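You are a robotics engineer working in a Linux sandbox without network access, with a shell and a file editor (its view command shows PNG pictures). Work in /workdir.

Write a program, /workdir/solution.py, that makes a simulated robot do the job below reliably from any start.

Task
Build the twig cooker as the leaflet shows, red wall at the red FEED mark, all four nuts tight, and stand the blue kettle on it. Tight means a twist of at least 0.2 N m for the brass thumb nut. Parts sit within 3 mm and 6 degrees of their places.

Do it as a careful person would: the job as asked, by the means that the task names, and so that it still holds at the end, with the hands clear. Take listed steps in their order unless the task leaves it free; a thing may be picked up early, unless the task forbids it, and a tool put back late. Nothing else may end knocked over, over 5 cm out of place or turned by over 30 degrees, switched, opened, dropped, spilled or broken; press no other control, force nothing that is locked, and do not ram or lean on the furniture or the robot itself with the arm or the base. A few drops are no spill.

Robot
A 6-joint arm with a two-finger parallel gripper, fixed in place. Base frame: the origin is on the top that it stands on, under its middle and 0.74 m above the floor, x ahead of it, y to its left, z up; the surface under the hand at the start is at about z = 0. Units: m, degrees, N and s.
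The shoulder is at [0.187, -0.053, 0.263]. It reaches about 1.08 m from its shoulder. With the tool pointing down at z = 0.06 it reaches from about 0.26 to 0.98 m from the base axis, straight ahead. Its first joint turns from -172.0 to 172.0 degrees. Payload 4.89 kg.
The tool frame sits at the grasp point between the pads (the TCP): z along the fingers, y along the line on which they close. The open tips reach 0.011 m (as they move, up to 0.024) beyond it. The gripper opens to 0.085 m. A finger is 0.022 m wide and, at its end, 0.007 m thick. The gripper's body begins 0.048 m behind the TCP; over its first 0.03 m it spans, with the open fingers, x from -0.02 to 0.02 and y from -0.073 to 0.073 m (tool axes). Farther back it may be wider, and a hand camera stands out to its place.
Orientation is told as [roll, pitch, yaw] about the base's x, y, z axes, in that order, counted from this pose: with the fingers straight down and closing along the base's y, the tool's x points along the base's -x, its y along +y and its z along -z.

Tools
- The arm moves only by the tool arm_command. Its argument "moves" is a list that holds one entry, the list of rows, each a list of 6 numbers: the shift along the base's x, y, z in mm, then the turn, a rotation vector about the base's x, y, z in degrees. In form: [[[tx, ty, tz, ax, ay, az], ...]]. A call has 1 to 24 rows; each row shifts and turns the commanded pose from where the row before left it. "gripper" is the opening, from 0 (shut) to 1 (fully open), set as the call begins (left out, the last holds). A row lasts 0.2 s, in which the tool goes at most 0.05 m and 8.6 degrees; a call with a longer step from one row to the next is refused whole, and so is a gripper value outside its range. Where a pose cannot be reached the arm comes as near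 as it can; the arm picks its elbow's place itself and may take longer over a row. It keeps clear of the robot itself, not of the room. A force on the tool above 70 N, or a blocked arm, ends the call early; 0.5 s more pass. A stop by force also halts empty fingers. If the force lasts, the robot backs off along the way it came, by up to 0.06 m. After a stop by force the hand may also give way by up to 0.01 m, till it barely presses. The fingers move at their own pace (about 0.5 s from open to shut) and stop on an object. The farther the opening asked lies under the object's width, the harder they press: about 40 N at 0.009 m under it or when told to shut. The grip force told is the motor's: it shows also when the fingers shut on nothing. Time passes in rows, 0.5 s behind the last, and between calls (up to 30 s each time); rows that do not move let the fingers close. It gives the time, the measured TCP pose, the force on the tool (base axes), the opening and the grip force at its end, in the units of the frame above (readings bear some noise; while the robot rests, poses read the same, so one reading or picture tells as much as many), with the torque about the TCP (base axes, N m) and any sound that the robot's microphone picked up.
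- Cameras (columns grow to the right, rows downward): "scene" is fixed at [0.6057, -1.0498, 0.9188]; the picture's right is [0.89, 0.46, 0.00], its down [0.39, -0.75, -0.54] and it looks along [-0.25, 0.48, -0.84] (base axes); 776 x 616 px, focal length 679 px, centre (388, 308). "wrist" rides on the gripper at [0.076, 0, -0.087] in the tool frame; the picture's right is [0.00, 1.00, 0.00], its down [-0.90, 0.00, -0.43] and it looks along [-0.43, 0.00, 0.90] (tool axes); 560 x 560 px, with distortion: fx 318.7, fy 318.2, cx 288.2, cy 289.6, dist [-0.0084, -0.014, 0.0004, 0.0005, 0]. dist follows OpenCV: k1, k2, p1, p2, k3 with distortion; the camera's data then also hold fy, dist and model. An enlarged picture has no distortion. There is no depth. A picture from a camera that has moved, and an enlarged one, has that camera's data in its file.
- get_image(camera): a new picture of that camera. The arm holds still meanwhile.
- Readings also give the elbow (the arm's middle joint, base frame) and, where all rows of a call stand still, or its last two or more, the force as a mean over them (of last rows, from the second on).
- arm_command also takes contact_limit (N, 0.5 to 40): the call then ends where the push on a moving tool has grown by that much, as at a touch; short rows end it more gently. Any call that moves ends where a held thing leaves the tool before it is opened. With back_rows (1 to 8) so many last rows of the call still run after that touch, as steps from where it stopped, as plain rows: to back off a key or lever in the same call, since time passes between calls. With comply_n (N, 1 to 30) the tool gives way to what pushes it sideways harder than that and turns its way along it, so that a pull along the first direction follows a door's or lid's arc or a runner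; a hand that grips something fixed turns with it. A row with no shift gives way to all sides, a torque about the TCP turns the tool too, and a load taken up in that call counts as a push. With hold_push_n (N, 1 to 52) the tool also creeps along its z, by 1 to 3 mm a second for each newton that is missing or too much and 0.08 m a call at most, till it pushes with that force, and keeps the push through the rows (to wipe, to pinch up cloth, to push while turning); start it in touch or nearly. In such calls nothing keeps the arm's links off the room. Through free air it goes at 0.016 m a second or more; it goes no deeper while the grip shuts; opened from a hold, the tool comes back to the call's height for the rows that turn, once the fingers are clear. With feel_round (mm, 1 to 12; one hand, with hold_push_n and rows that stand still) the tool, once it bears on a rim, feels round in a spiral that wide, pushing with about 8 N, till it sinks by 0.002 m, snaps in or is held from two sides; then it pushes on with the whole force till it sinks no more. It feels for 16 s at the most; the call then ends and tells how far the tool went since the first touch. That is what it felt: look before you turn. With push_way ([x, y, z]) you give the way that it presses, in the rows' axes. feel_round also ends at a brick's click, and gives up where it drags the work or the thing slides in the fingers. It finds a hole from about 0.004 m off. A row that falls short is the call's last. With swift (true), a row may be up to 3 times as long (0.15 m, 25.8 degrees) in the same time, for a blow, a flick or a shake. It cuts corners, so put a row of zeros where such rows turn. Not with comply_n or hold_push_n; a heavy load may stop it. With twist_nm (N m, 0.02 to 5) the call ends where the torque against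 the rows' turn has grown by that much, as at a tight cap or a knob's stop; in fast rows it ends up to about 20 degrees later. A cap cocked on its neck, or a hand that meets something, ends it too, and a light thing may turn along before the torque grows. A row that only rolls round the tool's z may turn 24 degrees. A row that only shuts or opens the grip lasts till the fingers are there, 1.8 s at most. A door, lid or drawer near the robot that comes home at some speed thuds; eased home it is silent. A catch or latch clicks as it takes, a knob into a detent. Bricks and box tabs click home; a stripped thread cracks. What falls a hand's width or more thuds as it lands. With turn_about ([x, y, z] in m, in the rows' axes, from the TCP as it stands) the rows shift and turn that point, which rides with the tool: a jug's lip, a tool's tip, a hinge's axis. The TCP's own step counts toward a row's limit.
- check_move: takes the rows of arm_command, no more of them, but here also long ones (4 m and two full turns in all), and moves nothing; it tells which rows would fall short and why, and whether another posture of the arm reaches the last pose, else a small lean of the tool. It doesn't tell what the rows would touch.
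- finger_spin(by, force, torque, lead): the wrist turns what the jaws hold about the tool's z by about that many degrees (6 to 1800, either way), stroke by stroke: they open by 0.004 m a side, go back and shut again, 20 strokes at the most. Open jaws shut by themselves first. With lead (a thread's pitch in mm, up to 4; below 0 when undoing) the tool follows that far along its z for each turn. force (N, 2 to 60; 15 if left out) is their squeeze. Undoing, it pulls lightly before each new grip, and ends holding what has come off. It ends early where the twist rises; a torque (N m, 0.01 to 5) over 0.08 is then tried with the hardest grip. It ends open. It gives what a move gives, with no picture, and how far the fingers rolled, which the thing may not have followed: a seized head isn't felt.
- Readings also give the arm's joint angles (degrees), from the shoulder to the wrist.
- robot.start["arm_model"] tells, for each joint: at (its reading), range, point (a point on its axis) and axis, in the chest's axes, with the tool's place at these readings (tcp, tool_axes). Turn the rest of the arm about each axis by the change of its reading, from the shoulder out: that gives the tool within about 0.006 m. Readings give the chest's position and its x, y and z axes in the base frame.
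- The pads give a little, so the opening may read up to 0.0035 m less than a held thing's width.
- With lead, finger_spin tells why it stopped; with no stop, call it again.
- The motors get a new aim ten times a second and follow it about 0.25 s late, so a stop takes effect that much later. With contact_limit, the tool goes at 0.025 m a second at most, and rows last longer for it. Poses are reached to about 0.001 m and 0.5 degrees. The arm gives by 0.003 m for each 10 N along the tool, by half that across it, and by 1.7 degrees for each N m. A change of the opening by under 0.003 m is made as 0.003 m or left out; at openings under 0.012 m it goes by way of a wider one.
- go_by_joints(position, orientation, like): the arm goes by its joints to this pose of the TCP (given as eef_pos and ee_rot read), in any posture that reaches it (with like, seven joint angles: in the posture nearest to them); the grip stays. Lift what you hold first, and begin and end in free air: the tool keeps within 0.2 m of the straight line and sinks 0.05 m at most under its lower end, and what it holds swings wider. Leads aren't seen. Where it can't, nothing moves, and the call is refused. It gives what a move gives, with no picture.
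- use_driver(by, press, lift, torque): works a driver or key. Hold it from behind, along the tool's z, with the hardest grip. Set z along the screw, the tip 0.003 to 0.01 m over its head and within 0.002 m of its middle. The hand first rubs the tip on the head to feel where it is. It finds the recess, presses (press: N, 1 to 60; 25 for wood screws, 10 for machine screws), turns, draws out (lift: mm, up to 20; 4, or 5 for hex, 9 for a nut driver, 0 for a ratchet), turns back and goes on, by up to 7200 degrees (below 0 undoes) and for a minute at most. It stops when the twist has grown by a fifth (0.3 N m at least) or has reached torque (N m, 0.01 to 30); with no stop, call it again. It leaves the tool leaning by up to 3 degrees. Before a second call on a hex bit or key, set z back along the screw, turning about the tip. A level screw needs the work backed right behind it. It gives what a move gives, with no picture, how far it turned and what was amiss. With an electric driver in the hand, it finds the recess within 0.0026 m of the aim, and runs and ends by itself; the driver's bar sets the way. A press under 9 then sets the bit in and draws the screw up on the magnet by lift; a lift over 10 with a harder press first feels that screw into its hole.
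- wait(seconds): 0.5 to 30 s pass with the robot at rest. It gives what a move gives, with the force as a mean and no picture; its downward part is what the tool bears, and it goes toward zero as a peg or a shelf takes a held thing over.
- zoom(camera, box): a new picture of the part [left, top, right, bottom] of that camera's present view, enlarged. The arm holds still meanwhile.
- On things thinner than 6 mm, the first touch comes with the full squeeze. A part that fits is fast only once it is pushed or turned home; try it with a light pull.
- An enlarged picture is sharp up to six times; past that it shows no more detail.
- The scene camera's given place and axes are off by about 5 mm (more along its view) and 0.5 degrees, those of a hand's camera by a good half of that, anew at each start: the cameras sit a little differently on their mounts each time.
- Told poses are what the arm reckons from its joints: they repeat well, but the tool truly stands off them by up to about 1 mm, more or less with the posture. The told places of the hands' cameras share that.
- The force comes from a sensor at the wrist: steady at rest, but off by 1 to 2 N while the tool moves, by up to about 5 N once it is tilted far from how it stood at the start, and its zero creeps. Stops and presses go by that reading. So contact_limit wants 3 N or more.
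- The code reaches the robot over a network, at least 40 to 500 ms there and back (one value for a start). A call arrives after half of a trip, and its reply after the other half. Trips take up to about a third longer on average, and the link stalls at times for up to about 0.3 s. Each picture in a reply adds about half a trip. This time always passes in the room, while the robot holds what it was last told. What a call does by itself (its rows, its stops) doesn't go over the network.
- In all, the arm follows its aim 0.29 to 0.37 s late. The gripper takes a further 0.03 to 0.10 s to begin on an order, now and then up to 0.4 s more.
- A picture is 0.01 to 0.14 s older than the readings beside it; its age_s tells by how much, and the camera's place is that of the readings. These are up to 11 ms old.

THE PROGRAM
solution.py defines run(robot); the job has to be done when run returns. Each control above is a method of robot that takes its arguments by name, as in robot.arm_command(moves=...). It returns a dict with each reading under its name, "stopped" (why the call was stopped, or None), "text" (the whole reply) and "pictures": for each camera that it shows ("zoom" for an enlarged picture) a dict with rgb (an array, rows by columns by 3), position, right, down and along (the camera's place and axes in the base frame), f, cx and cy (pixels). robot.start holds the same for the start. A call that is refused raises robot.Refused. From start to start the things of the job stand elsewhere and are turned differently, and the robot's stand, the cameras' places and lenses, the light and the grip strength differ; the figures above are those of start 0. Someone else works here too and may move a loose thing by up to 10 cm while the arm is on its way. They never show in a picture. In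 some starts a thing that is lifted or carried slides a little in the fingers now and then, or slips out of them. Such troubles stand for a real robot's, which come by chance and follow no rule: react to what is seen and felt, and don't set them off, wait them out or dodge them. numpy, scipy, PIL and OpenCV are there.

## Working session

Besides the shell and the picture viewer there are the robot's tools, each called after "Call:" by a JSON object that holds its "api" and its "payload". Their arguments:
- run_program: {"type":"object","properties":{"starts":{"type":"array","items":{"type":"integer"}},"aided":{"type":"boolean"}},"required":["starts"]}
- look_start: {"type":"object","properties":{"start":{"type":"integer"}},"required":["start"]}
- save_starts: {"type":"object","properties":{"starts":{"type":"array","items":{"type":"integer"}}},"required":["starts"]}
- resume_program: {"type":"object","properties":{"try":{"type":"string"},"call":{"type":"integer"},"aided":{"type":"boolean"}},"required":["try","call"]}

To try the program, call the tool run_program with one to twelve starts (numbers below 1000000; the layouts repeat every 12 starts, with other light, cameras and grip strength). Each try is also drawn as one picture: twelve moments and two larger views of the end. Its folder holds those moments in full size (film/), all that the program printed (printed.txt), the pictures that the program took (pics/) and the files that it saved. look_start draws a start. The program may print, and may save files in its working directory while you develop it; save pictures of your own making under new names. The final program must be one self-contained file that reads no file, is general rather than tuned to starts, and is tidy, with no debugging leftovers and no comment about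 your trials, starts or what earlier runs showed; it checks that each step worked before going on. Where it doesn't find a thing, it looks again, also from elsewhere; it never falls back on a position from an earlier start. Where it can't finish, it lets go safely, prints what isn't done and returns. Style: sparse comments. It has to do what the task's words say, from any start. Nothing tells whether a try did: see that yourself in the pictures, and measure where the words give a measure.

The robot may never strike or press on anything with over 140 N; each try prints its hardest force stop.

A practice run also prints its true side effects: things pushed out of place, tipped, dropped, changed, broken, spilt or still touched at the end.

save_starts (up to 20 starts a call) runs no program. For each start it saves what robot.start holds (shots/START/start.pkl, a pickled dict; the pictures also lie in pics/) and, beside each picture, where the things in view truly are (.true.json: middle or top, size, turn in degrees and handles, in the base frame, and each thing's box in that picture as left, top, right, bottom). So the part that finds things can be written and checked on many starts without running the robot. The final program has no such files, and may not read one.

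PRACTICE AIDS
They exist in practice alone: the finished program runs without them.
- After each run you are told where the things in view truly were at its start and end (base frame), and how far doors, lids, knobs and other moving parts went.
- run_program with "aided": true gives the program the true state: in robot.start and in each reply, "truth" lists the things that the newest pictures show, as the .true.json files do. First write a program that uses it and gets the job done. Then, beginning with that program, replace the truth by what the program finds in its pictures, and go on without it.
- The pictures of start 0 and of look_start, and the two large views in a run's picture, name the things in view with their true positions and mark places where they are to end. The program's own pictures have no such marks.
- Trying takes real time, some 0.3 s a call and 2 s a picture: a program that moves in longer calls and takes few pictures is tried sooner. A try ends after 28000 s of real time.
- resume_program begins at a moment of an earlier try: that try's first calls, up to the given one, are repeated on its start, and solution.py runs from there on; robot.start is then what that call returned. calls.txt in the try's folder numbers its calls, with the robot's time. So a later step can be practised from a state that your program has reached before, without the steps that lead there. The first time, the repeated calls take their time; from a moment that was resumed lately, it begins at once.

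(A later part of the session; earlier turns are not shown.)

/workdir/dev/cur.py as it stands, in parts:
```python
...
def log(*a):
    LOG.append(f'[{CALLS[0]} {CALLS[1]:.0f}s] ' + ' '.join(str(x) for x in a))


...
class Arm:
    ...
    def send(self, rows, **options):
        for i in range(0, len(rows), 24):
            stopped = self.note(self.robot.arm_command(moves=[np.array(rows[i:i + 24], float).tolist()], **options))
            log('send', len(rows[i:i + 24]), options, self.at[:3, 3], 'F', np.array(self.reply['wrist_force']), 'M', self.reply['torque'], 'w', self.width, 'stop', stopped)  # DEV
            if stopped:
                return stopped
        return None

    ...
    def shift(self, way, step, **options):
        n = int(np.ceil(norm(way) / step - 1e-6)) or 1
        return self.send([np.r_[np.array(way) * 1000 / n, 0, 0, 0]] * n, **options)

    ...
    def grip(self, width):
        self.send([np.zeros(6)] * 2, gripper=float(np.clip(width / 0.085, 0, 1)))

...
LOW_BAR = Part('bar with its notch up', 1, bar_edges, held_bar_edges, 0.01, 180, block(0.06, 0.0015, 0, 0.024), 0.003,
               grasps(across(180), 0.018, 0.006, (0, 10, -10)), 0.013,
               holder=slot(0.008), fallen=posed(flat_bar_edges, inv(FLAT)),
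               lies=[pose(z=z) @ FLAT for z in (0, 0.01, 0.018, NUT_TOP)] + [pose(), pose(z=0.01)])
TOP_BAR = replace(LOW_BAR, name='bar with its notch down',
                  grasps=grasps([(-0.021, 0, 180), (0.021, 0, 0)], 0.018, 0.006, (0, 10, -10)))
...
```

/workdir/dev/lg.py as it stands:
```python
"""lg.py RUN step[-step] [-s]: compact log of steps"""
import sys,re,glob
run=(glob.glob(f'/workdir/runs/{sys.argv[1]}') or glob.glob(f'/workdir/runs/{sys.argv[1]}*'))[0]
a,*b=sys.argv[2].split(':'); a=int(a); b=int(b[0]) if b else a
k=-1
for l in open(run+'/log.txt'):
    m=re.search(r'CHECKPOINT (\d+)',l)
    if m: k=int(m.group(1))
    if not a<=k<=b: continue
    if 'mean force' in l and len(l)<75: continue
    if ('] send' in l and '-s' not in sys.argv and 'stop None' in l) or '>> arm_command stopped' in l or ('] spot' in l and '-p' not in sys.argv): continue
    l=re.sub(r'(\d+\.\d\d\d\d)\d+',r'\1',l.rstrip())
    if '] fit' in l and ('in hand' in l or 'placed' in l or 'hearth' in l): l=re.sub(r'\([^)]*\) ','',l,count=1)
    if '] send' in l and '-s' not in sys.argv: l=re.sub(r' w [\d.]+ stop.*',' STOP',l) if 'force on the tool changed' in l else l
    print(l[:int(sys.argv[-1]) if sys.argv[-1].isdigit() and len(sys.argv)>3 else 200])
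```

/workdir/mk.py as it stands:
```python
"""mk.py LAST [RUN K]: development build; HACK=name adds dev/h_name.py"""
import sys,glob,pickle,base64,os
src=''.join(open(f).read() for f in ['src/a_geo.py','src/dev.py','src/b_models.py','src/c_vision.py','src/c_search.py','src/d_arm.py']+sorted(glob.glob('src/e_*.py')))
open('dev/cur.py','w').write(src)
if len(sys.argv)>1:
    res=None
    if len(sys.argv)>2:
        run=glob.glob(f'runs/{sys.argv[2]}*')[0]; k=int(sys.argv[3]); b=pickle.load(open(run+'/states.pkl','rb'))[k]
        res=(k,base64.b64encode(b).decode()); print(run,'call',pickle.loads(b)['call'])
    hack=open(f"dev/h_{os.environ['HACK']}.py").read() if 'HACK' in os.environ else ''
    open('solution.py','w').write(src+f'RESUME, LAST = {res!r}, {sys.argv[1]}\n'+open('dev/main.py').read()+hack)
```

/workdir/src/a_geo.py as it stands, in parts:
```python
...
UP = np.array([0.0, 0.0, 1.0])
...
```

```bash
cd /workdir && cat src/a_geo.py src/d_arm.py src/dev.py
```

```text
"""Builds the twig cooker as its leaflet shows and stands the kettle on it.

Poses are 4 x 4 matrices in the base frame. A part's frame lies at the middle of its underside.
"""
import copy
from dataclasses import dataclass, replace
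from functools import cache

import cv2
import numpy as np
from scipy.ndimage import gaussian_filter1d
from scipy.spatial import ConvexHull, KDTree
from scipy.spatial.transform import Rotation

UP = np.array([0.0, 0.0, 1.0])


class Trouble(Exception):
    """A step did not work."""


def pose(x=0.0, y=0.0, z=0.0, yaw=0.0, pitch=0.0, roll=0.0):
    T = np.eye(4)
    T[:3, :3] = Rotation.from_euler('xyz', [roll, pitch, yaw], degrees=True).as_matrix()
    T[:3, 3] = x, y, z
    return T


def nudge(v):
    T = np.eye(4)
    T[:3, :3] = cv2.Rodrigues(np.array(v[3:6], float))[0]
    T[:3, 3] = v[:3]
    return T


def moved(T, shift):
    T = T.copy()
    T[:3, 3] += shift
    return T


def apply(T, points):
    return np.asarray(points, float) @ T[:3, :3].T + T[:3, 3]


def turn_between(A, B):
    return Rotation.from_matrix(B[:3, :3] @ A[:3, :3].T).as_rotvec(degrees=True)


def yaw_of(T):
    return np.degrees(np.arctan2(-T[0, 1], T[1, 1]))


def tilt_of(T):
    return np.degrees(np.arccos(np.clip(T[2, 2], -1, 1)))


def has_fallen(T):
    return tilt_of(T) > 15


def apart(A, B):
    return norm(A[:2, 3] - B[:2, 3])


def block(hx, hy, z0, z1, x=0.0, y=0.0):
    return np.array([[(x - hx, y - hy, z0), (x + hx, y + hy, z1)]])


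def hidden(points, eye, boxes):
    rays, behind = points - eye + 1e-9, np.zeros(points.shape[:-1], bool)
    for low, high in boxes:
        a, b = (low - eye) / rays, (high - eye) / rays
        behind |= np.minimum(a, b).max(-1) < np.minimum(np.maximum(a, b).min(-1), 1)
    return behind


def filled(boxes, pitch=0.012):
    """Points that fill the boxes."""
    grids = [np.meshgrid(*(np.linspace(a, b, int((b - a) / pitch) + 2) for a, b in zip(*box))) for box in boxes]
    return np.vstack([np.reshape(grid, (3, -1)).T for grid in grids])


inv, norm = np.linalg.inv, np.linalg.norm
DOWN = np.diag([-1.0, 1.0, -1.0, 1.0])
CAMERA = pose(0.076, 0, -0.087, pitch=-25.5) @ pose(yaw=90)


def hand_boxes(width):
    """Boxes in the tool frame that hold the fingers, the body and (last) the camera."""
    tip, h = 0.024 - 0.013 * (max(width, 0) / 0.085) ** 2.5, width / 2
    finger = [((-0.012, h, tip - 0.04), (0.012, h + 0.014, tip)),
              ((-0.016, h + 0.004, tip - 0.07), (0.016, h + 0.022, tip - 0.03)),
              ((-0.02, h * 0.6 + 0.001, -0.09), (0.02, h * 0.5 + 0.04, tip - 0.052)),
              ((-0.02, 0, -0.09), (0.02, 0.073, -0.054))]
    other = [((a[0], -b[1], a[2]), (b[0], -a[1], b[2])) for a, b in finger]
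    rest = [((-0.056, -0.038, -0.24), (0.038, 0.038, -0.075)), ((0.04, -0.013, -0.13), (0.1, 0.013, -0.083))]
    return np.array(finger + other + rest)


def clearance(tool, width, points):
    boxes, q = hand_boxes(width), apply(inv(tool), points)
    q = q[norm(q, axis=1) < 0.2, None]
    return np.maximum(boxes[:, 0] - q, q - boxes[:, 1]).max(2).min(initial=1.0)


SHOULDER = np.array([0.06, 0, 0.263])
MAST = -106.5  # past this angle of the first joint the forearm may meet the mast on the robot's stand


def wrist_of(T):
    """First joint, the axis of the arm's bends, and the way from the fourth joint to the fifth for a tool pose."""
    wrist = T[:3, 3] - 0.242 * T[:3, 2] - SHOULDER
    first = np.arctan2(wrist[1], wrist[0]) - np.arcsin(min(1, 0.134 / norm(wrist[:2])))
    side = np.array([-np.sin(first), np.cos(first), 0])
    out = np.cross(T[:3, 2], side)
    return first, side, out / norm(out)


def posture(T):
    """First joint, distance from shoulder to wrist, and last joint for a tool pose."""
    first, _, out = wrist_of(T)
    last = np.arctan2(T[:3, 1] @ out, -T[:3, 0] @ out)
    return np.degrees(first), norm(wrist_joints(T)[-1] - SHOULDER), np.degrees(last)


def wrist_joints(T):
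    _, side, out = wrist_of(T)
    return T[:3, 3] - np.cumsum([0.242 * T[:3, 2], 0.1 * out, 0.134 * side], axis=0)


def in_reach(T):
    first, stretch, last = posture(T)
    radius = norm((wrist_joints(T)[0] - SHOULDER)[:2])
    return first > MAST and 0.17 < stretch < 0.808 and abs(last) < 160 and radius > 0.255


def raised(T, height):
    """T lifted to that height, or as near as the arm stretches."""
    lifted = (moved(T, UP * lift) for lift in np.arange(height - T[2, 3], 0, -0.005))
    return next((A for A in lifted if posture(A)[1] < 0.81), T)


def swung(T, angle):
    return pose(*SHOULDER, angle) @ pose(*-SHOULDER) @ T


def eased(T, ends):
    """A pose on the way between two ends, kept off the mast and within the arm's stretch as well as they are."""
    (first, *firsts), (stretch, *stretches), _ = zip(*map(posture, [T, *ends]))
    inward = -T[:3, 3] * (1, 1, 0) / norm(T[:2, 3])
    return swung(moved(T, inward * max(0, stretch - max(0.81, *stretches))), max(0, min(MAST, *firsts) - first))


def to_polar(T):
    """Distance, bearing and height of the tool, its yaw counted the way that the last joint turns, and its lean."""
    axis = np.cross(-UP, T[:3, 2])
    lean = axis / (norm(axis) + 1e-12) * np.arccos(np.clip(-T[2, 2], -1, 1))
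    yaw = yaw_of(inv(nudge(np.r_[0, 0, 0, lean])) @ T)
    first, _, last = posture(T)
    yaw += 360 * round((first - last - yaw) / 360)
    return np.r_[norm(T[:2, 3]), np.arctan2(T[1, 3], T[0, 3]), T[2, 3], yaw, apply(pose(yaw=-yaw), lean)]


def from_polar(c):
    return pose(c[0] * np.cos(c[1]), c[0] * np.sin(c[1]), c[2], c[3]) @ nudge(np.r_[0, 0, 0, c[4:]]) @ DOWN


class Arm:
    def __init__(self, robot):
        self.robot, self.mount = robot, np.eye(4)
        self.note(robot.start)

    def note(self, reply):
        roll, pitch, yaw = reply['ee_rot']
        self.at = pose(*reply['eef_pos'], yaw, pitch, roll) @ DOWN
        self.reply, self.width = reply, reply['grip_width']
        return reply.get('stopped')

    def send(self, rows, **options):
        for i in range(0, len(rows), 24):
            stopped = self.note(self.robot.arm_command(moves=[np.array(rows[i:i + 24], float).tolist()], **options))
            log('send', len(rows[i:i + 24]), options, self.at[:3, 3], 'F', np.array(self.reply['wrist_force']), 'M', self.reply['torque'], 'w', self.width, 'stop', stopped)  # DEV
            if stopped:
                return stopped
        return None

    def rows_to(self, T, pace):
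        a, b = to_polar(self.at), to_polar(T)
        d = b - a
        way, turn = norm([d[0], d[1] * max(a[0], b[0]), d[2]]), abs(d[3]) + np.degrees(norm(d[4:]))
        n = int(max(way / pace, turn / 7.5)) + 1
        while True:
            steps = np.r_[0.5, np.ones(n), 0.5] if n > 2 else np.ones(n)
            path = [self.at] + [eased(from_polar(a + d * t), (self.at, T)) for t in np.cumsum(steps) / steps.sum()]
            rows = np.array([np.r_[(B - A)[:3, 3] * 1000, turn_between(A, B)] for A, B in zip(path, path[1:])])
            if n > 200 or (norm(rows.reshape(-1, 2, 3), axis=2) < (48, 8.4)).all():
                return rows
            n += 1

    def go(self, T, pace=0.035, **options):
        for _ in range(4):
            stopped = self.send(self.rows_to(T, pace), **options)
            if stopped:
                break
            if norm(self.at[:3, 3] - T[:3, 3]) < 0.005 and norm(turn_between(self.at, T)) < 2:
                return
        raise Trouble(f'the arm did not get to {T[:3, 3].round(3)}: {stopped}')

    def rise(self, height):
        """Goes up, and swings away from the mast."""
        while True:
            self.move(UP * max(0, height - self.at[2, 3]), 0.035)
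            if posture(self.at)[0] > MAST + 3:
                return
            self.go(swung(self.at, 3))

    def travel(self, T, height, **options):
        """Up to height, across and down."""
        start, end = raised(self.at, height), raised(T, height)
        if start[2, 3] > self.at[2, 3] + 0.003:
            self.go(start)
        self.go(end, **options)
        if end[2, 3] > T[2, 3] + 0.001:
            self.go(T)

    def shift(self, way, step, **options):
        n = int(np.ceil(norm(way) / step - 1e-6)) or 1
        return self.send([np.r_[np.array(way) * 1000 / n, 0, 0, 0]] * n, **options)

    def move(self, way, step):
        stopped = self.shift(way, step)
        if stopped:
            raise Trouble(stopped)

    def roll(self, angle, first=(0, 0, 0), sink=0.0, pace=23.5, **options):
        """Shifts by first while the fingers move, then turns about the tool's axis."""
        n = int(abs(angle) / pace) + 1
        rows = [np.r_[np.array(first) * 1000, 0, 0, 0]] * bool(np.any(first)) + [np.zeros(6)]
        return self.send(rows + [np.r_[0, 0, -sink * 1000 / n, self.at[:3, 2] * angle / n]] * n, **options)

    def line_up(self, T, point, within):
        """Brings a point that rides with the tool to its place, from above, so that the joints' play is taken up."""
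        for tries in range(8):
            off, turn = apply(T, point) - apply(self.at, point), turn_between(self.at, T)
            if tries and norm(off[:2]) < within and norm(turn) < 0.35 and abs(off[2]) < 0.002:
                break
            turn *= norm(turn) > 0.2
            off -= np.cross(np.radians(turn), self.at[:3, :3] @ point)
            gain = 1 if tries < 2 else 0.7
            first = np.r_[off * gain * 1000 + UP * 6, turn * gain]
            n = int(max(norm(first[:3]) / 30, norm(first[3:]) / 6)) + 1
            stopped = self.send([first / n] * n + [(0, 0, -2, 0, 0, 0)] * 3)
            if stopped:
                raise Trouble(stopped)
        log('lined up', tries, off * 1000, turn)  # DEV

    def grip(self, width):
        self.send([np.zeros(6)] * 2, gripper=float(np.clip(width / 0.085, 0, 1)))

    def look(self, points=None):
        """A picture from the hand, enlarged round the points."""
        box = [0, 0, 560, 560]
        if points is not None:
            q = apply(inv(self.at @ CAMERA @ self.mount), points)
            uv = np.clip(q[:, :2] / np.maximum(q[:, 2:], 0.01) * 319 + 289, 0, 560)
            half = np.clip(np.ptp(uv, axis=0).max() / 2 + 14, 60, 280)
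            middle = np.clip((uv.min(0) + uv.max(0)) / 2, half, 560 - half)
            box = [int(v) for v in np.r_[middle - half, middle + half]]
        if box[2] - box[0] > 500:
            picture = self.robot.get_image(camera='wrist')['pictures']['wrist']
        else:
            picture = self.robot.zoom(camera='wrist', box=box)['pictures']['zoom']
        keep(picture, self)  # DEV
        return View(picture, self.mount).past(self.at, hand_boxes(self.width)[:-2])

    def sight(self, point, distance, last=None, tip=0):
        """The handiest tool pose from which the camera sees the point from that far, the last joint near last."""
        last = posture(self.at)[2] if last is None else last
        bearing, options = np.degrees(np.arctan2(point[1], point[0] - 0.06)), []
        for lean in (0, 15, -15, 30, -30, 45):
            for turn in range(-150, 151, 15):
                T = pose(*point, bearing, -lean) @ pose(yaw=-15 - turn, pitch=-tip) @ DOWN
                T = T @ pose(pitch=-14) @ pose(z=-distance) @ pose(pitch=14) @ pose(*-CAMERA[:3, 3])
                if in_reach(T):
                    options.append((abs(lean) / 15 + abs(posture(T)[2] - last) / 50, T))
        if not options:
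            raise Trouble(f'the camera cannot be brought over {point.round(2)}')
        return min(options, key=lambda option: option[0])[1]


import pickle, os, base64, warnings
warnings.simplefilter('ignore')
np.set_printoptions(precision=4, suppress=True, linewidth=200, legacy='1.25')
SHOTS = []
CALLS = [0, 0.0]
LOG = []


def log(*a):
    LOG.append(f'[{CALLS[0]} {CALLS[1]:.0f}s] ' + ' '.join(str(x) for x in a))


def show(T):
    return f'({T[0,3]*1000:.2f} {T[1,3]*1000:.2f} {T[2,3]*1000:.2f} | ' + ' '.join(f'{v:.2f}' for v in Rotation.from_matrix(T[:3, :3]).as_euler('xyz', degrees=True)) + ')'


def keep(picture, arm):
    d = {k: v for k, v in picture.items() if k != 'rgb'}
    SHOTS.append(dict(picture=d, mount=arm.mount, tool=arm.at, width=arm.width, call=CALLS[0], fits=[], jpg=cv2.imencode('.jpg', picture['rgb'], [cv2.IMWRITE_JPEG_QUALITY, 96, cv2.IMWRITE_JPEG_SAMPLING_FACTOR, 0x111111])[1]))


TRUTH = []
HALF = dict(post=0.05, pan=0.012, grate=0.0135, wall=0.0495, plate=0.0093, nut=0.009, bar=0.012, kettle=0.06)


def tag(name, T, share=None, note=''):
    for key, half in HALF.items():
        things = [t for t in TRUTH if key in t['name'] and key in name]
        if things:
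            c = apply(T, (0.0105 * (key == 'kettle'), 0, half))
            t = min(things, key=lambda t: norm(t['centre'] - c))
            note += f" TRUE {((t['centre'] - c) * 1000).round(1)} tilt {t['tilt']}"
    log('fit', name, show(T), share if share is None else round(share, 2), 'shot', len(SHOTS) - 1, note)
    if SHOTS:
        SHOTS[-1]['fits'].append((name, T, share))


class Counted:
    def __init__(self, robot):
        self._r = robot
        self.start, self.Refused = robot.start, robot.Refused

    def __getattr__(self, name):
        def call(**k):
            CALLS[0] += 1
            r = getattr(self._r, name)(**k)
            CALLS[1] = r.get('time_s', CALLS[1])
            if r.get('truth') is not None and r.get('pictures'):
                t = r['truth']
                if not TRUTH: log('truth format', str(t)[:300])
                if isinstance(t, dict): t = t.get('things') or [x for v in t.values() for x in (v['things'] if isinstance(v, dict) else v)]
                TRUTH[:] = [x for x in t if 'centre' in x and 'tilt' in x]
            extra = [l for l in r['text'].split('\n') if l.split(':')[0] not in KNOWN]
            if extra and name not in ('zoom', 'get_image', 'check_move'):
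                log('   >>', name, ' | '.join(extra)[:600])
            return r
        return call


KNOWN = {'time_s', 'eef_pos', 'ee_rot', 'wrist_force', 'torque', 'grip_width', 'gripper_force', 'joint angles', 'elbow', 'chest position', 'chest axes', "joints allow a turn about the tool's z of"}
STATES = {}


def checkpoint(job, k):
    log('CHECKPOINT', k)
    STATES[k] = pickle.dumps(dict(call=CALLS[0], mount=job.arm.mount, hearth=job.hearth, rack=job.rack, seen=[(p.name, T) for p, T in job.seen], loose=[(p.name, T) for p, T in job.loose], built=[(p.name, T) for p, T in job.built]))


def dump():
    pickle.dump(SHOTS, open('shots.pkl', 'wb'))
    pickle.dump(STATES, open('states.pkl', 'wb'))
    open('log.txt', 'w').write('\n'.join(LOG) + '\n')
```

```bash
cd /workdir && cat src/b_models.py src/c_vision.py src/c_search.py
```

```text
# Outlines. A row is a piece of edge: middle, run, outward direction, and the colour mix that is
# greater inside than outside (all zero: any contrast). They depend on the eye's place in the part's frame.

GREY, STEEL, RED, BRASS, BLUE, LIGHT, ANY = np.array(
    [(-0.7, 0, 0.7), (0, 0, 1), (0.45, -0.9, 0.45), (0, 0.7, -0.7), (-0.5, 0, 0.5), (0.8, 0.8, 0.4), (0, 0, 0)])
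ROD, ROD_TOP, FLOOR, POST_TOP, PLATE_TOP, NUT_TOP = 0.065, 0.129, 0.012, 0.112, 0.1145, 0.1325
RODS = [(-ROD, ROD), (ROD, ROD), (ROD, -ROD), (-ROD, -ROD)]


def line(a, b, out, hue, n):
    a, b = np.array(a, float), np.array(b, float)
    return np.c_[a + np.outer((np.arange(n) + 0.5) / n, b - a), np.tile(np.r_[(b - a) / n, out, hue], (n, 1))]


def ring(x, y, z, r, hue, n):
    a = (np.arange(n) + 0.5) * 2 * np.pi / n
    out = np.c_[np.cos(a), np.sin(a), 0 * a]
    return np.c_[out * r + (x, y, z), np.cross(UP, out) * 2 * np.pi * r / n, out, np.tile(hue, (n, 1))]


def rectangle(y, z, hx, hy, hue, nx, ny, part=0.9):
    sides = [line((-hx * part, y + s * hy, z), (hx * part, y + s * hy, z), (0, s, 0), hue, nx) for s in (1, -1)]
    ends = [line((s * hx, y - hy * part, z), (s * hx, y + hy * part, z), (s, 0, 0), hue, ny) for s in (1, -1)]
    return np.vstack(sides + ends)


def tube(a, b, r, hue, n, eye):
    a, b = np.array(a, float), np.array(b, float)
    out = np.cross(b - a, eye - a)
    out /= norm(out)
    return np.vstack([line(a + s * r * out, b + s * r * out, s * out, hue, n) for s in (1, -1)])


def facing(edges, eye):
    return ((eye - edges[:, :3]) * edges[:, 6:9]).sum(1) > 0


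def lowered(edges, which, z):
    edges[which, 2] = z
    return edges


def turned(edges, T):
    return np.c_[apply(T, edges[:, :3]), edges[:, 3:6] @ T[:3, :3].T, edges[:, 6:9] @ T[:3, :3].T, edges[:, 9:]]


def posed(model, T):
    return lambda eye: turned(model(apply(inv(T), eye)), T)


def silhouette(solids, hue, eye):
    """The common outline of convex solids, each given by its corners."""
    axes = np.linalg.svd([solids[0].mean(0) - eye])[2]

    def flat(points):
        q = (points - eye) @ axes.T
        return q[:, 1:] / q[:, :1]

    hulls, edges = [ConvexHull(flat(corners)) for corners in solids], []
    for corners, hull in zip(solids, hulls):
        for a, b in corners[hull.simplices]:
            out = np.cross(b - a, a - eye)
            out *= np.sign(out @ (a - corners.mean(0))) / norm(out)
            edges.append(line(a, b, out, hue, int(norm(b - a) / 0.004) + 1))
    edges = np.vstack(edges)
    depths = [(flat(edges[:, :3]) @ hull.equations[:, :2].T + hull.equations[:, 2]).max(1) for hull in hulls]
    return edges[np.min(depths, axis=0) > -1e-9]


def base_edges(eye):
    label = rectangle(-0.0931, FLOOR, 0.0452, 0.01315, RED, 20, 6)
    base = rectangle(-0.011, 0.01, 0.0881, 0.0991, GREY, 12, 12)
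    return np.vstack([label, lowered(base, facing(base, eye), 0.005)])


def rod_edges(eye):
    edges = []
    for x, y in RODS:
        top = ring(x, y, 0.1287, 0.0021, STEEL, 12)
        far = (eye - (x, y, 0)) @ top[:, 6:9].T < -0.03
        edges += [tube((x, y, 0.119), (x, y, 0.127), 0.003, STEEL, 4, eye), top[far]]
    return np.vstack(edges)


def hearth_edges(eye):
    return np.vstack([base_edges(eye), rod_edges(eye)])


def post_top():
    side = np.vstack([line((0.01, s * 0.0026, 0.1), (0.01, s * 0.009, 0.1), (1, 0, 0), STEEL, 2) for s in (1, -1)]
                     + [line((0.00325, -0.0025, 0.1), (0.00325, 0.0025, 0.1), (1, 0, 0), -STEEL, 2)])
    return np.vstack([turned(side, pose(yaw=a)) for a in (0, 90, 180, 270)])


def post_face(eye):
    face = [line((0.01, y, 0.002), (0.01, y, 0.098), (0, np.sign(y), 0), ANY, n)
            for y, n in ((-0.01, 16), (0.01, 16), (-0.0016, 8), (0.0016, 8))]
    face += [line((0.01, s * 0.0024, z), (0.01, s * 0.0092, z), (0, 0, 1), ANY, 4) for s in (1, -1) for z in (0, 0.1)]
    return turned(np.vstack(face), pose(yaw=90 * round(np.arctan2(eye[1], eye[0]) * 2 / np.pi)))


def post_edges(eye):
    return post_top() if eye[2] > 0.12 else post_face(eye)


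def held_post_edges(eye):
    return np.vstack([post_face(eye), post_top()]) if eye[2] > 0.135 else post_face(eye)


def fallen_post_edges(eye):
    """A post with a side up."""
    strips = [rectangle(y, 0.01, 0.05, 0.0042, STEEL, 12, 2) for y in (-0.0058, 0.0058)]
    return turned(np.vstack(strips), pose(z=0.05, pitch=90))


def pan_edges(eye):
    rim = ring(0, 0, 0.024, 0.0577, GREY, 48)
    return lowered(rim, facing(rim, eye), 0)


def pan_rim_edges(eye):
    return np.vstack([ring(0, 0, 0.024, 0.0577, ANY, 32), ring(0, 0, 0.024, 0.0547, -LIGHT, 40)])


def grate_edges(eye):
    holes = [ring(r * np.cos(a), r * np.sin(a), 0.009, 0.0042, -STEEL, 4)
             for n, r in ((14, 0.041), (8, 0.026)) for a in np.arange(n) * 2 * np.pi / n]
    return np.vstack([ring(0, 0, 0.009, 0.058, STEEL, 48)] + holes)


def sheet_edges(eye, hx, hy, top):
    """A sheet seen edge-on."""
    edges = [line((-hx * 0.9, s * hy, top), (hx * 0.9, s * hy, top), (0, s, 0), ANY, 20) for s in (1, -1)]
    if abs(eye[0]) > hx + 0.004:
        end = np.sign(eye[0]) * hx
        edges += [line((end, s * hy, 0), (end, s * hy, top), (0, s, 0), ANY, int(top / 0.02)) for s in (1, -1)]
    return np.vstack(edges)


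def held_wall_edges(eye):
    return sheet_edges(eye, 0.0582, 0.00105, 0.099)


def held_bar_edges(eye):
    return sheet_edges(eye, 0.06, 0.0015, 0.024)


def wall_edges(eye):
    return rectangle(0, 0.099, 0.0582, 0.00105, STEEL, 20, 2)


def feed_wall_edges(eye):
    top = rectangle(0, 0.099, 0.0582, 0.00105, RED, 20, 2)
    if abs(eye[1]) < 0.1 * eye[2]:
        return lowered(top, facing(top, eye) & (top[:, 7] != 0), 0)
    ends = [line((s * 0.0582, 0, 0.03), (s * 0.0582, 0, 0.096), (s, 0, 0), RED, 8) for s in (1, -1)]
    return np.vstack([top[top[:, 7] * eye[1] < 0], *ends])


def fallen_wall_edges(eye):
    ends = [line((s * 0.0582, 0, 0.005), (s * 0.0582, 0, 0.094), (s, 0, 0), GREY, 10) for s in (1, -1)]
    return np.vstack([line((-0.052, 0, 0), (0.052, 0, 0), (0, 0, -1), GREY, 12),
                      line((-0.052, 0, 0.0995), (0.052, 0, 0.0995), (0, 0, 1), STEEL, 12), *ends])


def plate_edges(eye):
    rim, flue = rectangle(0, 0.0022, 0.0781, 0.0781, GREY, 14, 14), ring(0, 0, 0, 0.0417, -GREY, 36)
    return np.vstack([lowered(rim, facing(rim, eye), 0), lowered(flue, facing(flue, eye), 0.019)])


def near_plate_edges(eye):
    rim, flue = rectangle(0, 0.0025, 0.078, 0.078, GREY, 14, 14), ring(0, 0, 0.0186, 0.04196, -LIGHT, 32)
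    flue[facing(flue, eye), 9:] = ANY
    return np.vstack([lowered(rim, facing(rim, eye), 0), flue, ring(0, 0, 0.0186, 0.04585, LIGHT, 32)]
                     + [ring(x, y, 0.0025, 0.00376, ANY, 6) for x, y in RODS])


def closed_edges(eye):
    """The cooker with its top plate on, in the hearth's frame."""
    return turned(near_plate_edges(eye - UP * POST_TOP)[:-24], pose(z=POST_TOP))


def nut_edges(eye):
    rim = ring(0, 0, 0.018, 0.01196, BRASS, 24)
    return np.vstack([rim[(rim[:, 6:9] @ eye < 0.06 * eye[2])], ring(0, 0, 0.018, 0.00333, -BRASS, 12)])


def fallen_nut_edges(eye):
    head = np.vstack([ring(0, 0, z, 0.0124, ANY, 20)[:, :3] for z in (0.008, 0.0174)])
    neck = np.vstack([ring(0, 0, z, 0.006, ANY, 20)[:, :3] for z in (0, 0.008)])
    edges, slant = [silhouette([head, neck], BRASS, eye)], (eye[2] - 0.009) / norm(eye)
    if abs(slant) > 0.4:
        edges.append(ring(0, 0, 0.018, 0.00333, -BRASS, 10) if slant > 0 else ring(0, 0, 0, 0.0041, -BRASS, 10))
    return np.vstack(edges)


def screwed_edges(eye):
    """The cooker with its nuts on, in the hearth's frame."""
    return np.vstack([turned(nut_edges(eye - (x, y, PLATE_TOP)), pose(x, y, PLATE_TOP)) for x, y in RODS])


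def bar_edges(eye):
    return rectangle(0, 0.024, 0.06, 0.0015, STEEL, 20, 2)


def flat_bar_edges(eye):
    return rectangle(0, 0.003, 0.06, 0.012, STEEL, 20, 5)


def notch(view, T, y, z):
    """How clearly a bar shows a gap in the middle of its length, along the line at y and z."""
    x = np.linspace(-0.009, 0.009, 37)
    shade = view.sample(view.project(apply(T, np.c_[x, 0 * x + y, 0 * x + z]))[None])[0].sum(1)
    even = np.linspace(shade[:5].mean(), shade[-5:].mean(), len(x))
    log('notch', (shade / even)[::2].round(1))  # DEV
    return np.sort(abs(shade / even - 1))[-4]


def kettle_edges(eye):
    body = ring(0, 0, 0.043, 0.0525, BLUE, 40)
    body[facing(body, eye), 9:] = ANY
    lid = ring(0, 0, 0.0643, 0.031, ANY, 20 if norm(eye) < 0.35 else 1)
    body = np.vstack([lowered(body, facing(body, eye), 0), lid])
    return np.vstack([body[~hidden(body[:, :3], eye, block(0.04, 0.008, 0.105, 0.119))],
                      tube((-0.021, 0, 0.112), (0.021, 0, 0.112), 0.0069, -STEEL, 8, eye),
                      tube((0.057, 0, 0.041), (0.067, 0, 0.055), 0.0055, BLUE, 4, eye)])


class View:
    """A picture with its camera's pose, and with the things that hide part of it."""

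    def __init__(self, picture, mount=np.eye(4)):
        rgb = picture['rgb']
        self.f, self.centre = picture['f'], np.array([picture['cx'], picture['cy']]) - 0.5
        if picture.get('dist') is not None:
            K = np.array([[self.f, 0, self.centre[0]], [0, self.f, self.centre[1]], [0, 0, 1]])
            told = K * [1, 1, 1]
            told[1, 1] = picture.get('fy', self.f)
            rgb = cv2.undistort(rgb, told, np.array(picture['dist'], float), None, K)
        self.rgb = rgb.astype(np.float32)
        u, _, vt = np.linalg.svd(np.c_[picture['right'], picture['down'], picture['along']])
        self.told = np.eye(4)
        self.told[:3, :3], self.told[:3, 3] = u @ vt, picture['position']
        self.camera, self.blinds = self.told @ mount, []

    def past(self, T, boxes):
        view = copy.copy(self)
        view.blinds = self.blinds + [(inv(T), boxes)]
        return view

    def project(self, points, camera=None):
        camera = self.camera if camera is None else camera
        q = (points - camera[:3, 3]) @ camera[:3, :3]
        return q[..., :2] / np.maximum(q[..., 2:], 1e-3) * self.f + self.centre

    def sample(self, uv):
        uv = uv.astype(np.float32)
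        return cv2.remap(self.rgb, uv[..., 0], uv[..., 1], cv2.INTER_LINEAR, borderMode=cv2.BORDER_REPLICATE)

    def sees(self, points):
        uv = self.project(points)
        seen = ((uv > 4) & (uv < np.array(self.rgb.shape[1::-1]) - 5)).all(-1)
        for back, boxes in self.blinds:
            seen &= ~hidden(apply(back, points), apply(back, self.camera[:3, 3]), boxes)
        return seen

    def outline(self, model, T):
        edges = model(apply(inv(T), self.camera[:3, 3]))
        return edges[self.sees(apply(T, edges[:, :3]))]

    def match(self, edges, T, reach, steps):
        """For each piece of edge: the best step in the picture, its normal and weight, how far it was sought, and
        a millimetre in pixels. It is sought within reach, and no farther than the steps of the pose would move it."""
        points = apply(T, edges[:, :3])
        millimetre = self.f / 1000 / norm(points - self.camera[:3, 3], axis=1)
        uv, run, out = (self.project(apply(T, edges[:, :3] + d)) for d in (0, edges[:, 3:6] / 2, edges[:, 6:9] * 1e-4))
        run -= uv
        normal = run[:, ::-1] * (1, -1) / (norm(run, axis=1, keepdims=True) + 1e-9)
        normal *= np.sign(((out - uv) * normal).sum(1, keepdims=True))
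        stepped = np.array([self.project(apply(T @ nudge(step), edges[:, :3])) for step in np.diag(steps)])
        play = norm(((stepped - uv) * normal).sum(2), axis=0)
        near = np.maximum(np.minimum(reach * 1000 * millimetre, play), 2)
        across, along = np.arange(-int(near.max()) - 5, int(near.max()) + 5.1, 0.5), np.linspace(-0.8, 0.8, 7)
        grid = uv[:, None, None] + across[:, None] * normal[:, None, None] + along[:, None, None] * run[:, None, None]
        profile = self.sample(grid.reshape(len(uv), -1, 2)).reshape(len(uv), len(along), -1, 3).mean(1)
        slope = -2 * gaussian_filter1d(profile, 1.8, axis=1, order=1)
        step = np.where(edges[:, 9:].any(1)[:, None], (slope * edges[:, None, 9:]).sum(2), norm(slope, axis=2) * 0.7)
        peak = (step[:, 1:-1] >= step[:, :-2]) & (step[:, 1:-1] > step[:, 2:])
        j = (peak * step[:, 1:-1].clip(0) ** 0.5 * np.exp(-(across[1:-1] / near[:, None]) ** 2)).argmax(1) + 1
        a, b, c = (step[np.arange(len(j)), j + k] for k in (-1, 0, 1))
        shift = across[j] + np.clip((a - c) / np.minimum(a - 2 * b + c, -1e-6) / 4, -0.5, 0.5)
        return uv + normal * shift[:, None], normal, np.clip((b - 1) / 3, 0, 1), near, millimetre


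def fit(views, model, T, spread, reach=0.004, mount=None):
    """Lays a model's edges on the pictures' edges. spread: how far each of the pose's six freedoms may be off.

    Gives the pose and the share of the outline that was met; with mount, also fits the camera's mount.
    """
    spread = np.r_[spread[:3], np.radians(spread[3:])]
    if mount is not None:
        spread = np.r_[spread, 0.003, 0.003, 0.005, 0.006, 0.006, 0.006]
    x, share = np.zeros(len(spread)), 0.0

    def misses(x):
        at, fix = T @ nudge(x * spread), None if mount is None else mount @ nudge((x * spread)[6:])
        gaps = [(view.project(apply(at, points), None if fix is None else view.told @ fix) - uv) * normal
                for view, points, uv, normal, *_ in found]
        return np.vstack(gaps).sum(1)

    for k in (1, 1, 0.6, 0.35, 0.2, 0.1, 0.1):
        at, found = T @ nudge(x * spread), []
        for view in views:
            edges = view.outline(model, at)
            if len(edges):
                found.append((view, edges[:, :3], *view.match(edges, at, reach * k, spread[:6] * 2.5 * k)))
        if sum(len(f[1]) for f in found) < 8:
            return (T, 0.0) if mount is None else (T, 0.0, mount)
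        weight, near, millimetre = (np.concatenate([f[i] for f in found]) for i in (4, 5, 6))
        for _ in range(3):
            r = misses(x)
            J = np.array([(misses(x + d) - r) / 1e-3 for d in np.eye(len(x)) * 1e-3]).T
            w = weight / ((near / 3) ** 2 + r ** 2)
            x -= np.linalg.solve(J.T * w @ J + np.eye(len(x)), J.T * w @ r + x)
        share = np.mean((abs(misses(x)) < np.maximum(1.5, 0.2 * millimetre)) & (weight > 0.2))
        if mount is not None:
            for view in views:
                view.camera = view.told @ mount @ nudge((x * spread)[6:])
    at = T @ nudge(x * spread)
    return (at, share) if mount is None else (at, share, mount @ nudge((x * spread)[6:]))


def search(views, model, area, half, period, count):
    """The upright poses where the model's outline, seen from above, best meets the pictures' edges.

    They lie within half (x, y) of the pose area, and their yaws span period degrees.
    """
    edges = model(np.array([0, 0.001, 10.0]))
    edges = edges[edges[:, 9:].any(1)]
    size = norm(edges[:, :2], axis=1).max()
    cell = np.clip(size / 36, 0.0015, 0.004)
    pad, (nx, ny) = int(size / cell) + 2, (2 * int(h / cell) + 1 for h in half)
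    xs, ys = ((np.arange(n + 2 * pad) - n // 2 - pad) * cell for n in (nx, ny))

    @cache
    def slopes(z, hue):
        grid = apply(area, np.dstack(np.broadcast_arrays(xs, ys[:, None], z)))
        layers, eyes = [], np.zeros(grid.shape[:2], np.float32)
        for view in views:
            seen = cv2.resize(view.sees(grid[::6, ::6]).astype(np.float32), eyes.shape[::-1]) > 0.99
            if seen.any():
                box = tuple(slice(i.min(), i.max() + 1) for i in np.nonzero(seen))
                top = cv2.GaussianBlur(view.sample(view.project(grid[box])) @ np.float32(hue), (0, 0), 0.7)
                gx, gy = (cv2.Sobel(top, -1, *d, scale=-0.125) for d in ((1, 0), (0, 1)))
                strength = np.hypot(gx, gy) + 1e-6
                layers.append((box, gx / strength, gy / strength, np.clip(strength / 5 - 0.2, 0, 1) * seen[box]))
                eyes += seen
        return layers, 255 / np.maximum(eyes, 1)

    @cache
    def response(z, hue, way):
        layers, scale = slopes(z, hue)
        total, c, s = np.zeros_like(scale), float(np.cos(way * np.pi / 8)), float(np.sin(way * np.pi / 8))
        for box, gx, gy, strength in layers:
            total[box] += cv2.dilate(np.clip((gx * c + gy * s) * 5 - 3.8, 0, 1) * strength, np.ones((2, 2)))
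        return (total * scale).astype(np.uint16)

    best, yaws = np.zeros((ny, nx), np.uint16), np.zeros((ny, nx), np.float32)
    for yaw in np.arange(-period / 2, period / 2, min(10, np.degrees(1.5 * cell / size))):
        score = np.zeros((ny, nx), np.uint16)
        for edge in turned(edges, pose(yaw=yaw)):
            j, i = np.rint(edge[:2] / cell + 0.5).astype(int) + pad
            out = np.cross(edge[3:6], UP)
            out *= np.sign(out @ edge[6:9])
            way = round(np.arctan2(out[1], out[0]) * 8 / np.pi) % 16
            score += response(round(edge[2], 3), tuple(edge[9:]), way)[i:i + ny, j:j + nx]
        yaws[score > best] = yaw
        best = np.maximum(best, score)
    found = []
    for _ in range(count):
        i, j = np.unravel_index(best.argmax(), best.shape)
        found.append((area @ pose(xs[j + pad], ys[i + pad], 0, yaws[i, j]), best[i, j] / 255 / len(edges)))
        cv2.circle(best, (int(j), int(i)), int(min(size, 0.02) / cell) + 2, 0, -1)
    return found
```

```bash
cd /workdir && cat > dev/h_bar.py <<'EOF'
def HACK(job):
    arm, real = job.arm, job.aim
    drops = {LOW_BAR.name: (0.0, 0.016), TOP_BAR.name: (0.0, -0.016)}

    def aim(entry):
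        mode = drops.pop(job.part.name, None)
        if mode is not None:
            way = job.origin[:3, 0] * mode[0] + job.origin[:3, 1] * mode[1]
            arm.shift(way + UP * 0.02, 0.01)
            arm.send([np.r_[0, 0, 0, job.origin[:3, 0] * 6]] * 3)
            arm.grip(0.02)
            arm.grip(0)
            log('DROPPED', job.part.name)
        return real(entry)
    job.aim = aim
EOF
HACK=bar python mk.py 18 032_start408 15; ls runs | tail -30
```

```text
runs/032_start408 call 542
032_start415
032_start417
032_start419
033_start408
033_start409
033_start410
033_start411
033_start412
033_start413
033_start414
033_start415
033_start416
033_start417
033_start418
033_start419
034_start408
034_start410
034_start414
034_start419
035_start504
035_start505
035_start506
035_start507
035_start508
035_start509
035_start510
035_start511
035_start512
035_start513
035_start515
```

Call:
{"api": "resume_program", "payload": {"try": "032_start408", "call": 542, "aided": true}}

```text
start 408: the program ran to its end; ended at 1823 s after 376 calls; force stops 0; side effects: none; picture: runs/036_start408/film.png
truly, at the start (base frame, m): cooker hearth middle [0.278, -0.517, 0.065], turned 85.0 degrees; grooved post middle [0.353, -0.955, 0.062], turned 62.0 degrees; grooved post middle [0.377, -0.911, 0.062], turned 62.0 degrees; grooved post middle [0.292, -0.922, 0.062], turned 62.0 degrees; grooved post middle [0.315, -0.878, 0.062], turned 62.0 degrees; feed wall middle [0.393, -0.727, 0.06], turned 86.0 degrees; vented wall middle [0.343, -0.723, 0.06], turned 86.0 degrees; vented wall middle [0.293, -0.719, 0.06], turned 86.0 degrees; vented wall middle [0.243, -0.715, 0.06], turned 86.0 degrees; ash pan middle [0.446, -0.292, 0.012], turned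 84.0 degrees; fire grate middle [0.448, -0.118, 0.014], turned 95.0 degrees; top plate middle [0.239, -0.276, 0.01], turned 87.0 degrees; pot bar middle [0.493, -0.735, 0.022], turned 86.0 degrees; pot bar middle [0.444, -0.731, 0.022], turned 86.0 degrees; blue billy kettle middle [0.198, -0.107, 0.06], turned 167.0 degrees; brass thumb nut middle [0.503, -0.608, 0.009], turned 83.0 degrees
truly, at the end (base frame, m): cooker hearth middle [0.277, -0.516, 0.065], turned 85.0 degrees; grooved post middle [0.326, -0.585, 0.062], turned -5.0 degrees; grooved post middle [0.337, -0.456, 0.062], turned 86.0 degrees; grooved post middle [0.207, -0.446, 0.062], turned -5.0 degrees; grooved post middle [0.197, -0.575, 0.062], turned 86.0 degrees; feed wall middle [0.332, -0.52, 0.062], turned 85.0 degrees; vented wall middle [0.271, -0.451, 0.062], turned 176.0 degrees; vented wall middle [0.262, -0.581, 0.062], turned 176.0 degrees; vented wall middle [0.201, -0.51, 0.062], turned 85.0 degrees; ash pan middle [0.266, -0.516, 0.024], turned 59.0 degrees; fire grate middle [0.266, -0.515, 0.044], turned 85.0 degrees; top plate middle [0.267, -0.515, 0.121], turned 85.0 degrees; pot bar middle [0.475, -0.735, 0.012], turned 90.0 degrees; pot bar middle [0.45, -0.732, 0.022], turned 85.0 degrees; blue billy kettle middle [0.198, -0.107, 0.06], turned 167.0 degrees; brass thumb nut middle [0.326, -0.585, 0.124], turned 44.0 degrees
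manded pose now lies on the row's line, as far along as the tool got; trying again
the arm did not get to [ 0.475 -0.786  0.032]: stopped in row 5: the force on the tool changed by as much as was asked; the commanded pose now lies on the row's line, as far along as the tool got; trying again
the arm did not get to [ 0.475 -0.769  0.032]: stopped in row 5: the force on the tool changed by as much as was asked; the commanded pose now lies on the row's line, as far along as the tool got; trying again
the arm did not get to [ 0.476 -0.719  0.032]: stopped in row 5: the force on the tool changed by as much as was asked; the commanded pose now lies on the row's line, as far along as the tool got; trying again
the arm did not get to [ 0.475 -0.703  0.032]: stopped in row 5: the force on the tool changed by as much as was asked; the commanded pose now lies on the row's line, as far along as the tool got; trying again
the arm did not get to [ 0.475 -0.736  0.032]: stopped in row 5: the force on the tool changed by as much as was asked; the commanded pose now lies on the row's line, as far along as the tool got; trying again
the arm did not get to [ 0.475 -0.753  0.032]: stopped in row 5: the force on the tool changed by as much as was asked; the commanded pose now lies on the row's line, as far along as the tool got; trying again
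the arm did not get to [ 0.475 -0.703  0.032]: stopped in row 4: the force on the tool changed by as much as was asked; the commanded pose now lies on the row's line, as far along as the tool got; trying again
the arm did not get to [ 0.475 -0.786  0.032]: stopped in row 6: the force on the tool changed by as much as was asked; the commanded pose now lies on the row's line, as far along as the tool got; trying again
the arm did not get to [ 0.475 -0.719  0.032]: stopped in row 5: the force on the tool changed by as much as was asked; the commanded pose now lies on the row's line, as far along as the tool got; trying again
the arm did not get to [ 0.475 -0.769  0.032]: stopped in row 5: the force on the tool changed by as much as was asked; the commanded pose now lies on the row's line, as far along as the tool got; trying again
the arm did not get to [ 0.475 -0.703  0.032]: stopped in row 5: the force on the tool changed by as much as was asked; the commanded pose now lies on the row's line, as far along as the tool got
^^^^^^^^^^^^^^
  File "solution.py", line 1436, in persist
    raise Trouble('giving up')
<run_path>.Trouble: giving up
```

```bash
cd /workdir && python dev/lg.py 036 542:640 170 | cut -c1-230 | head -120
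```

```text
(no output)
```

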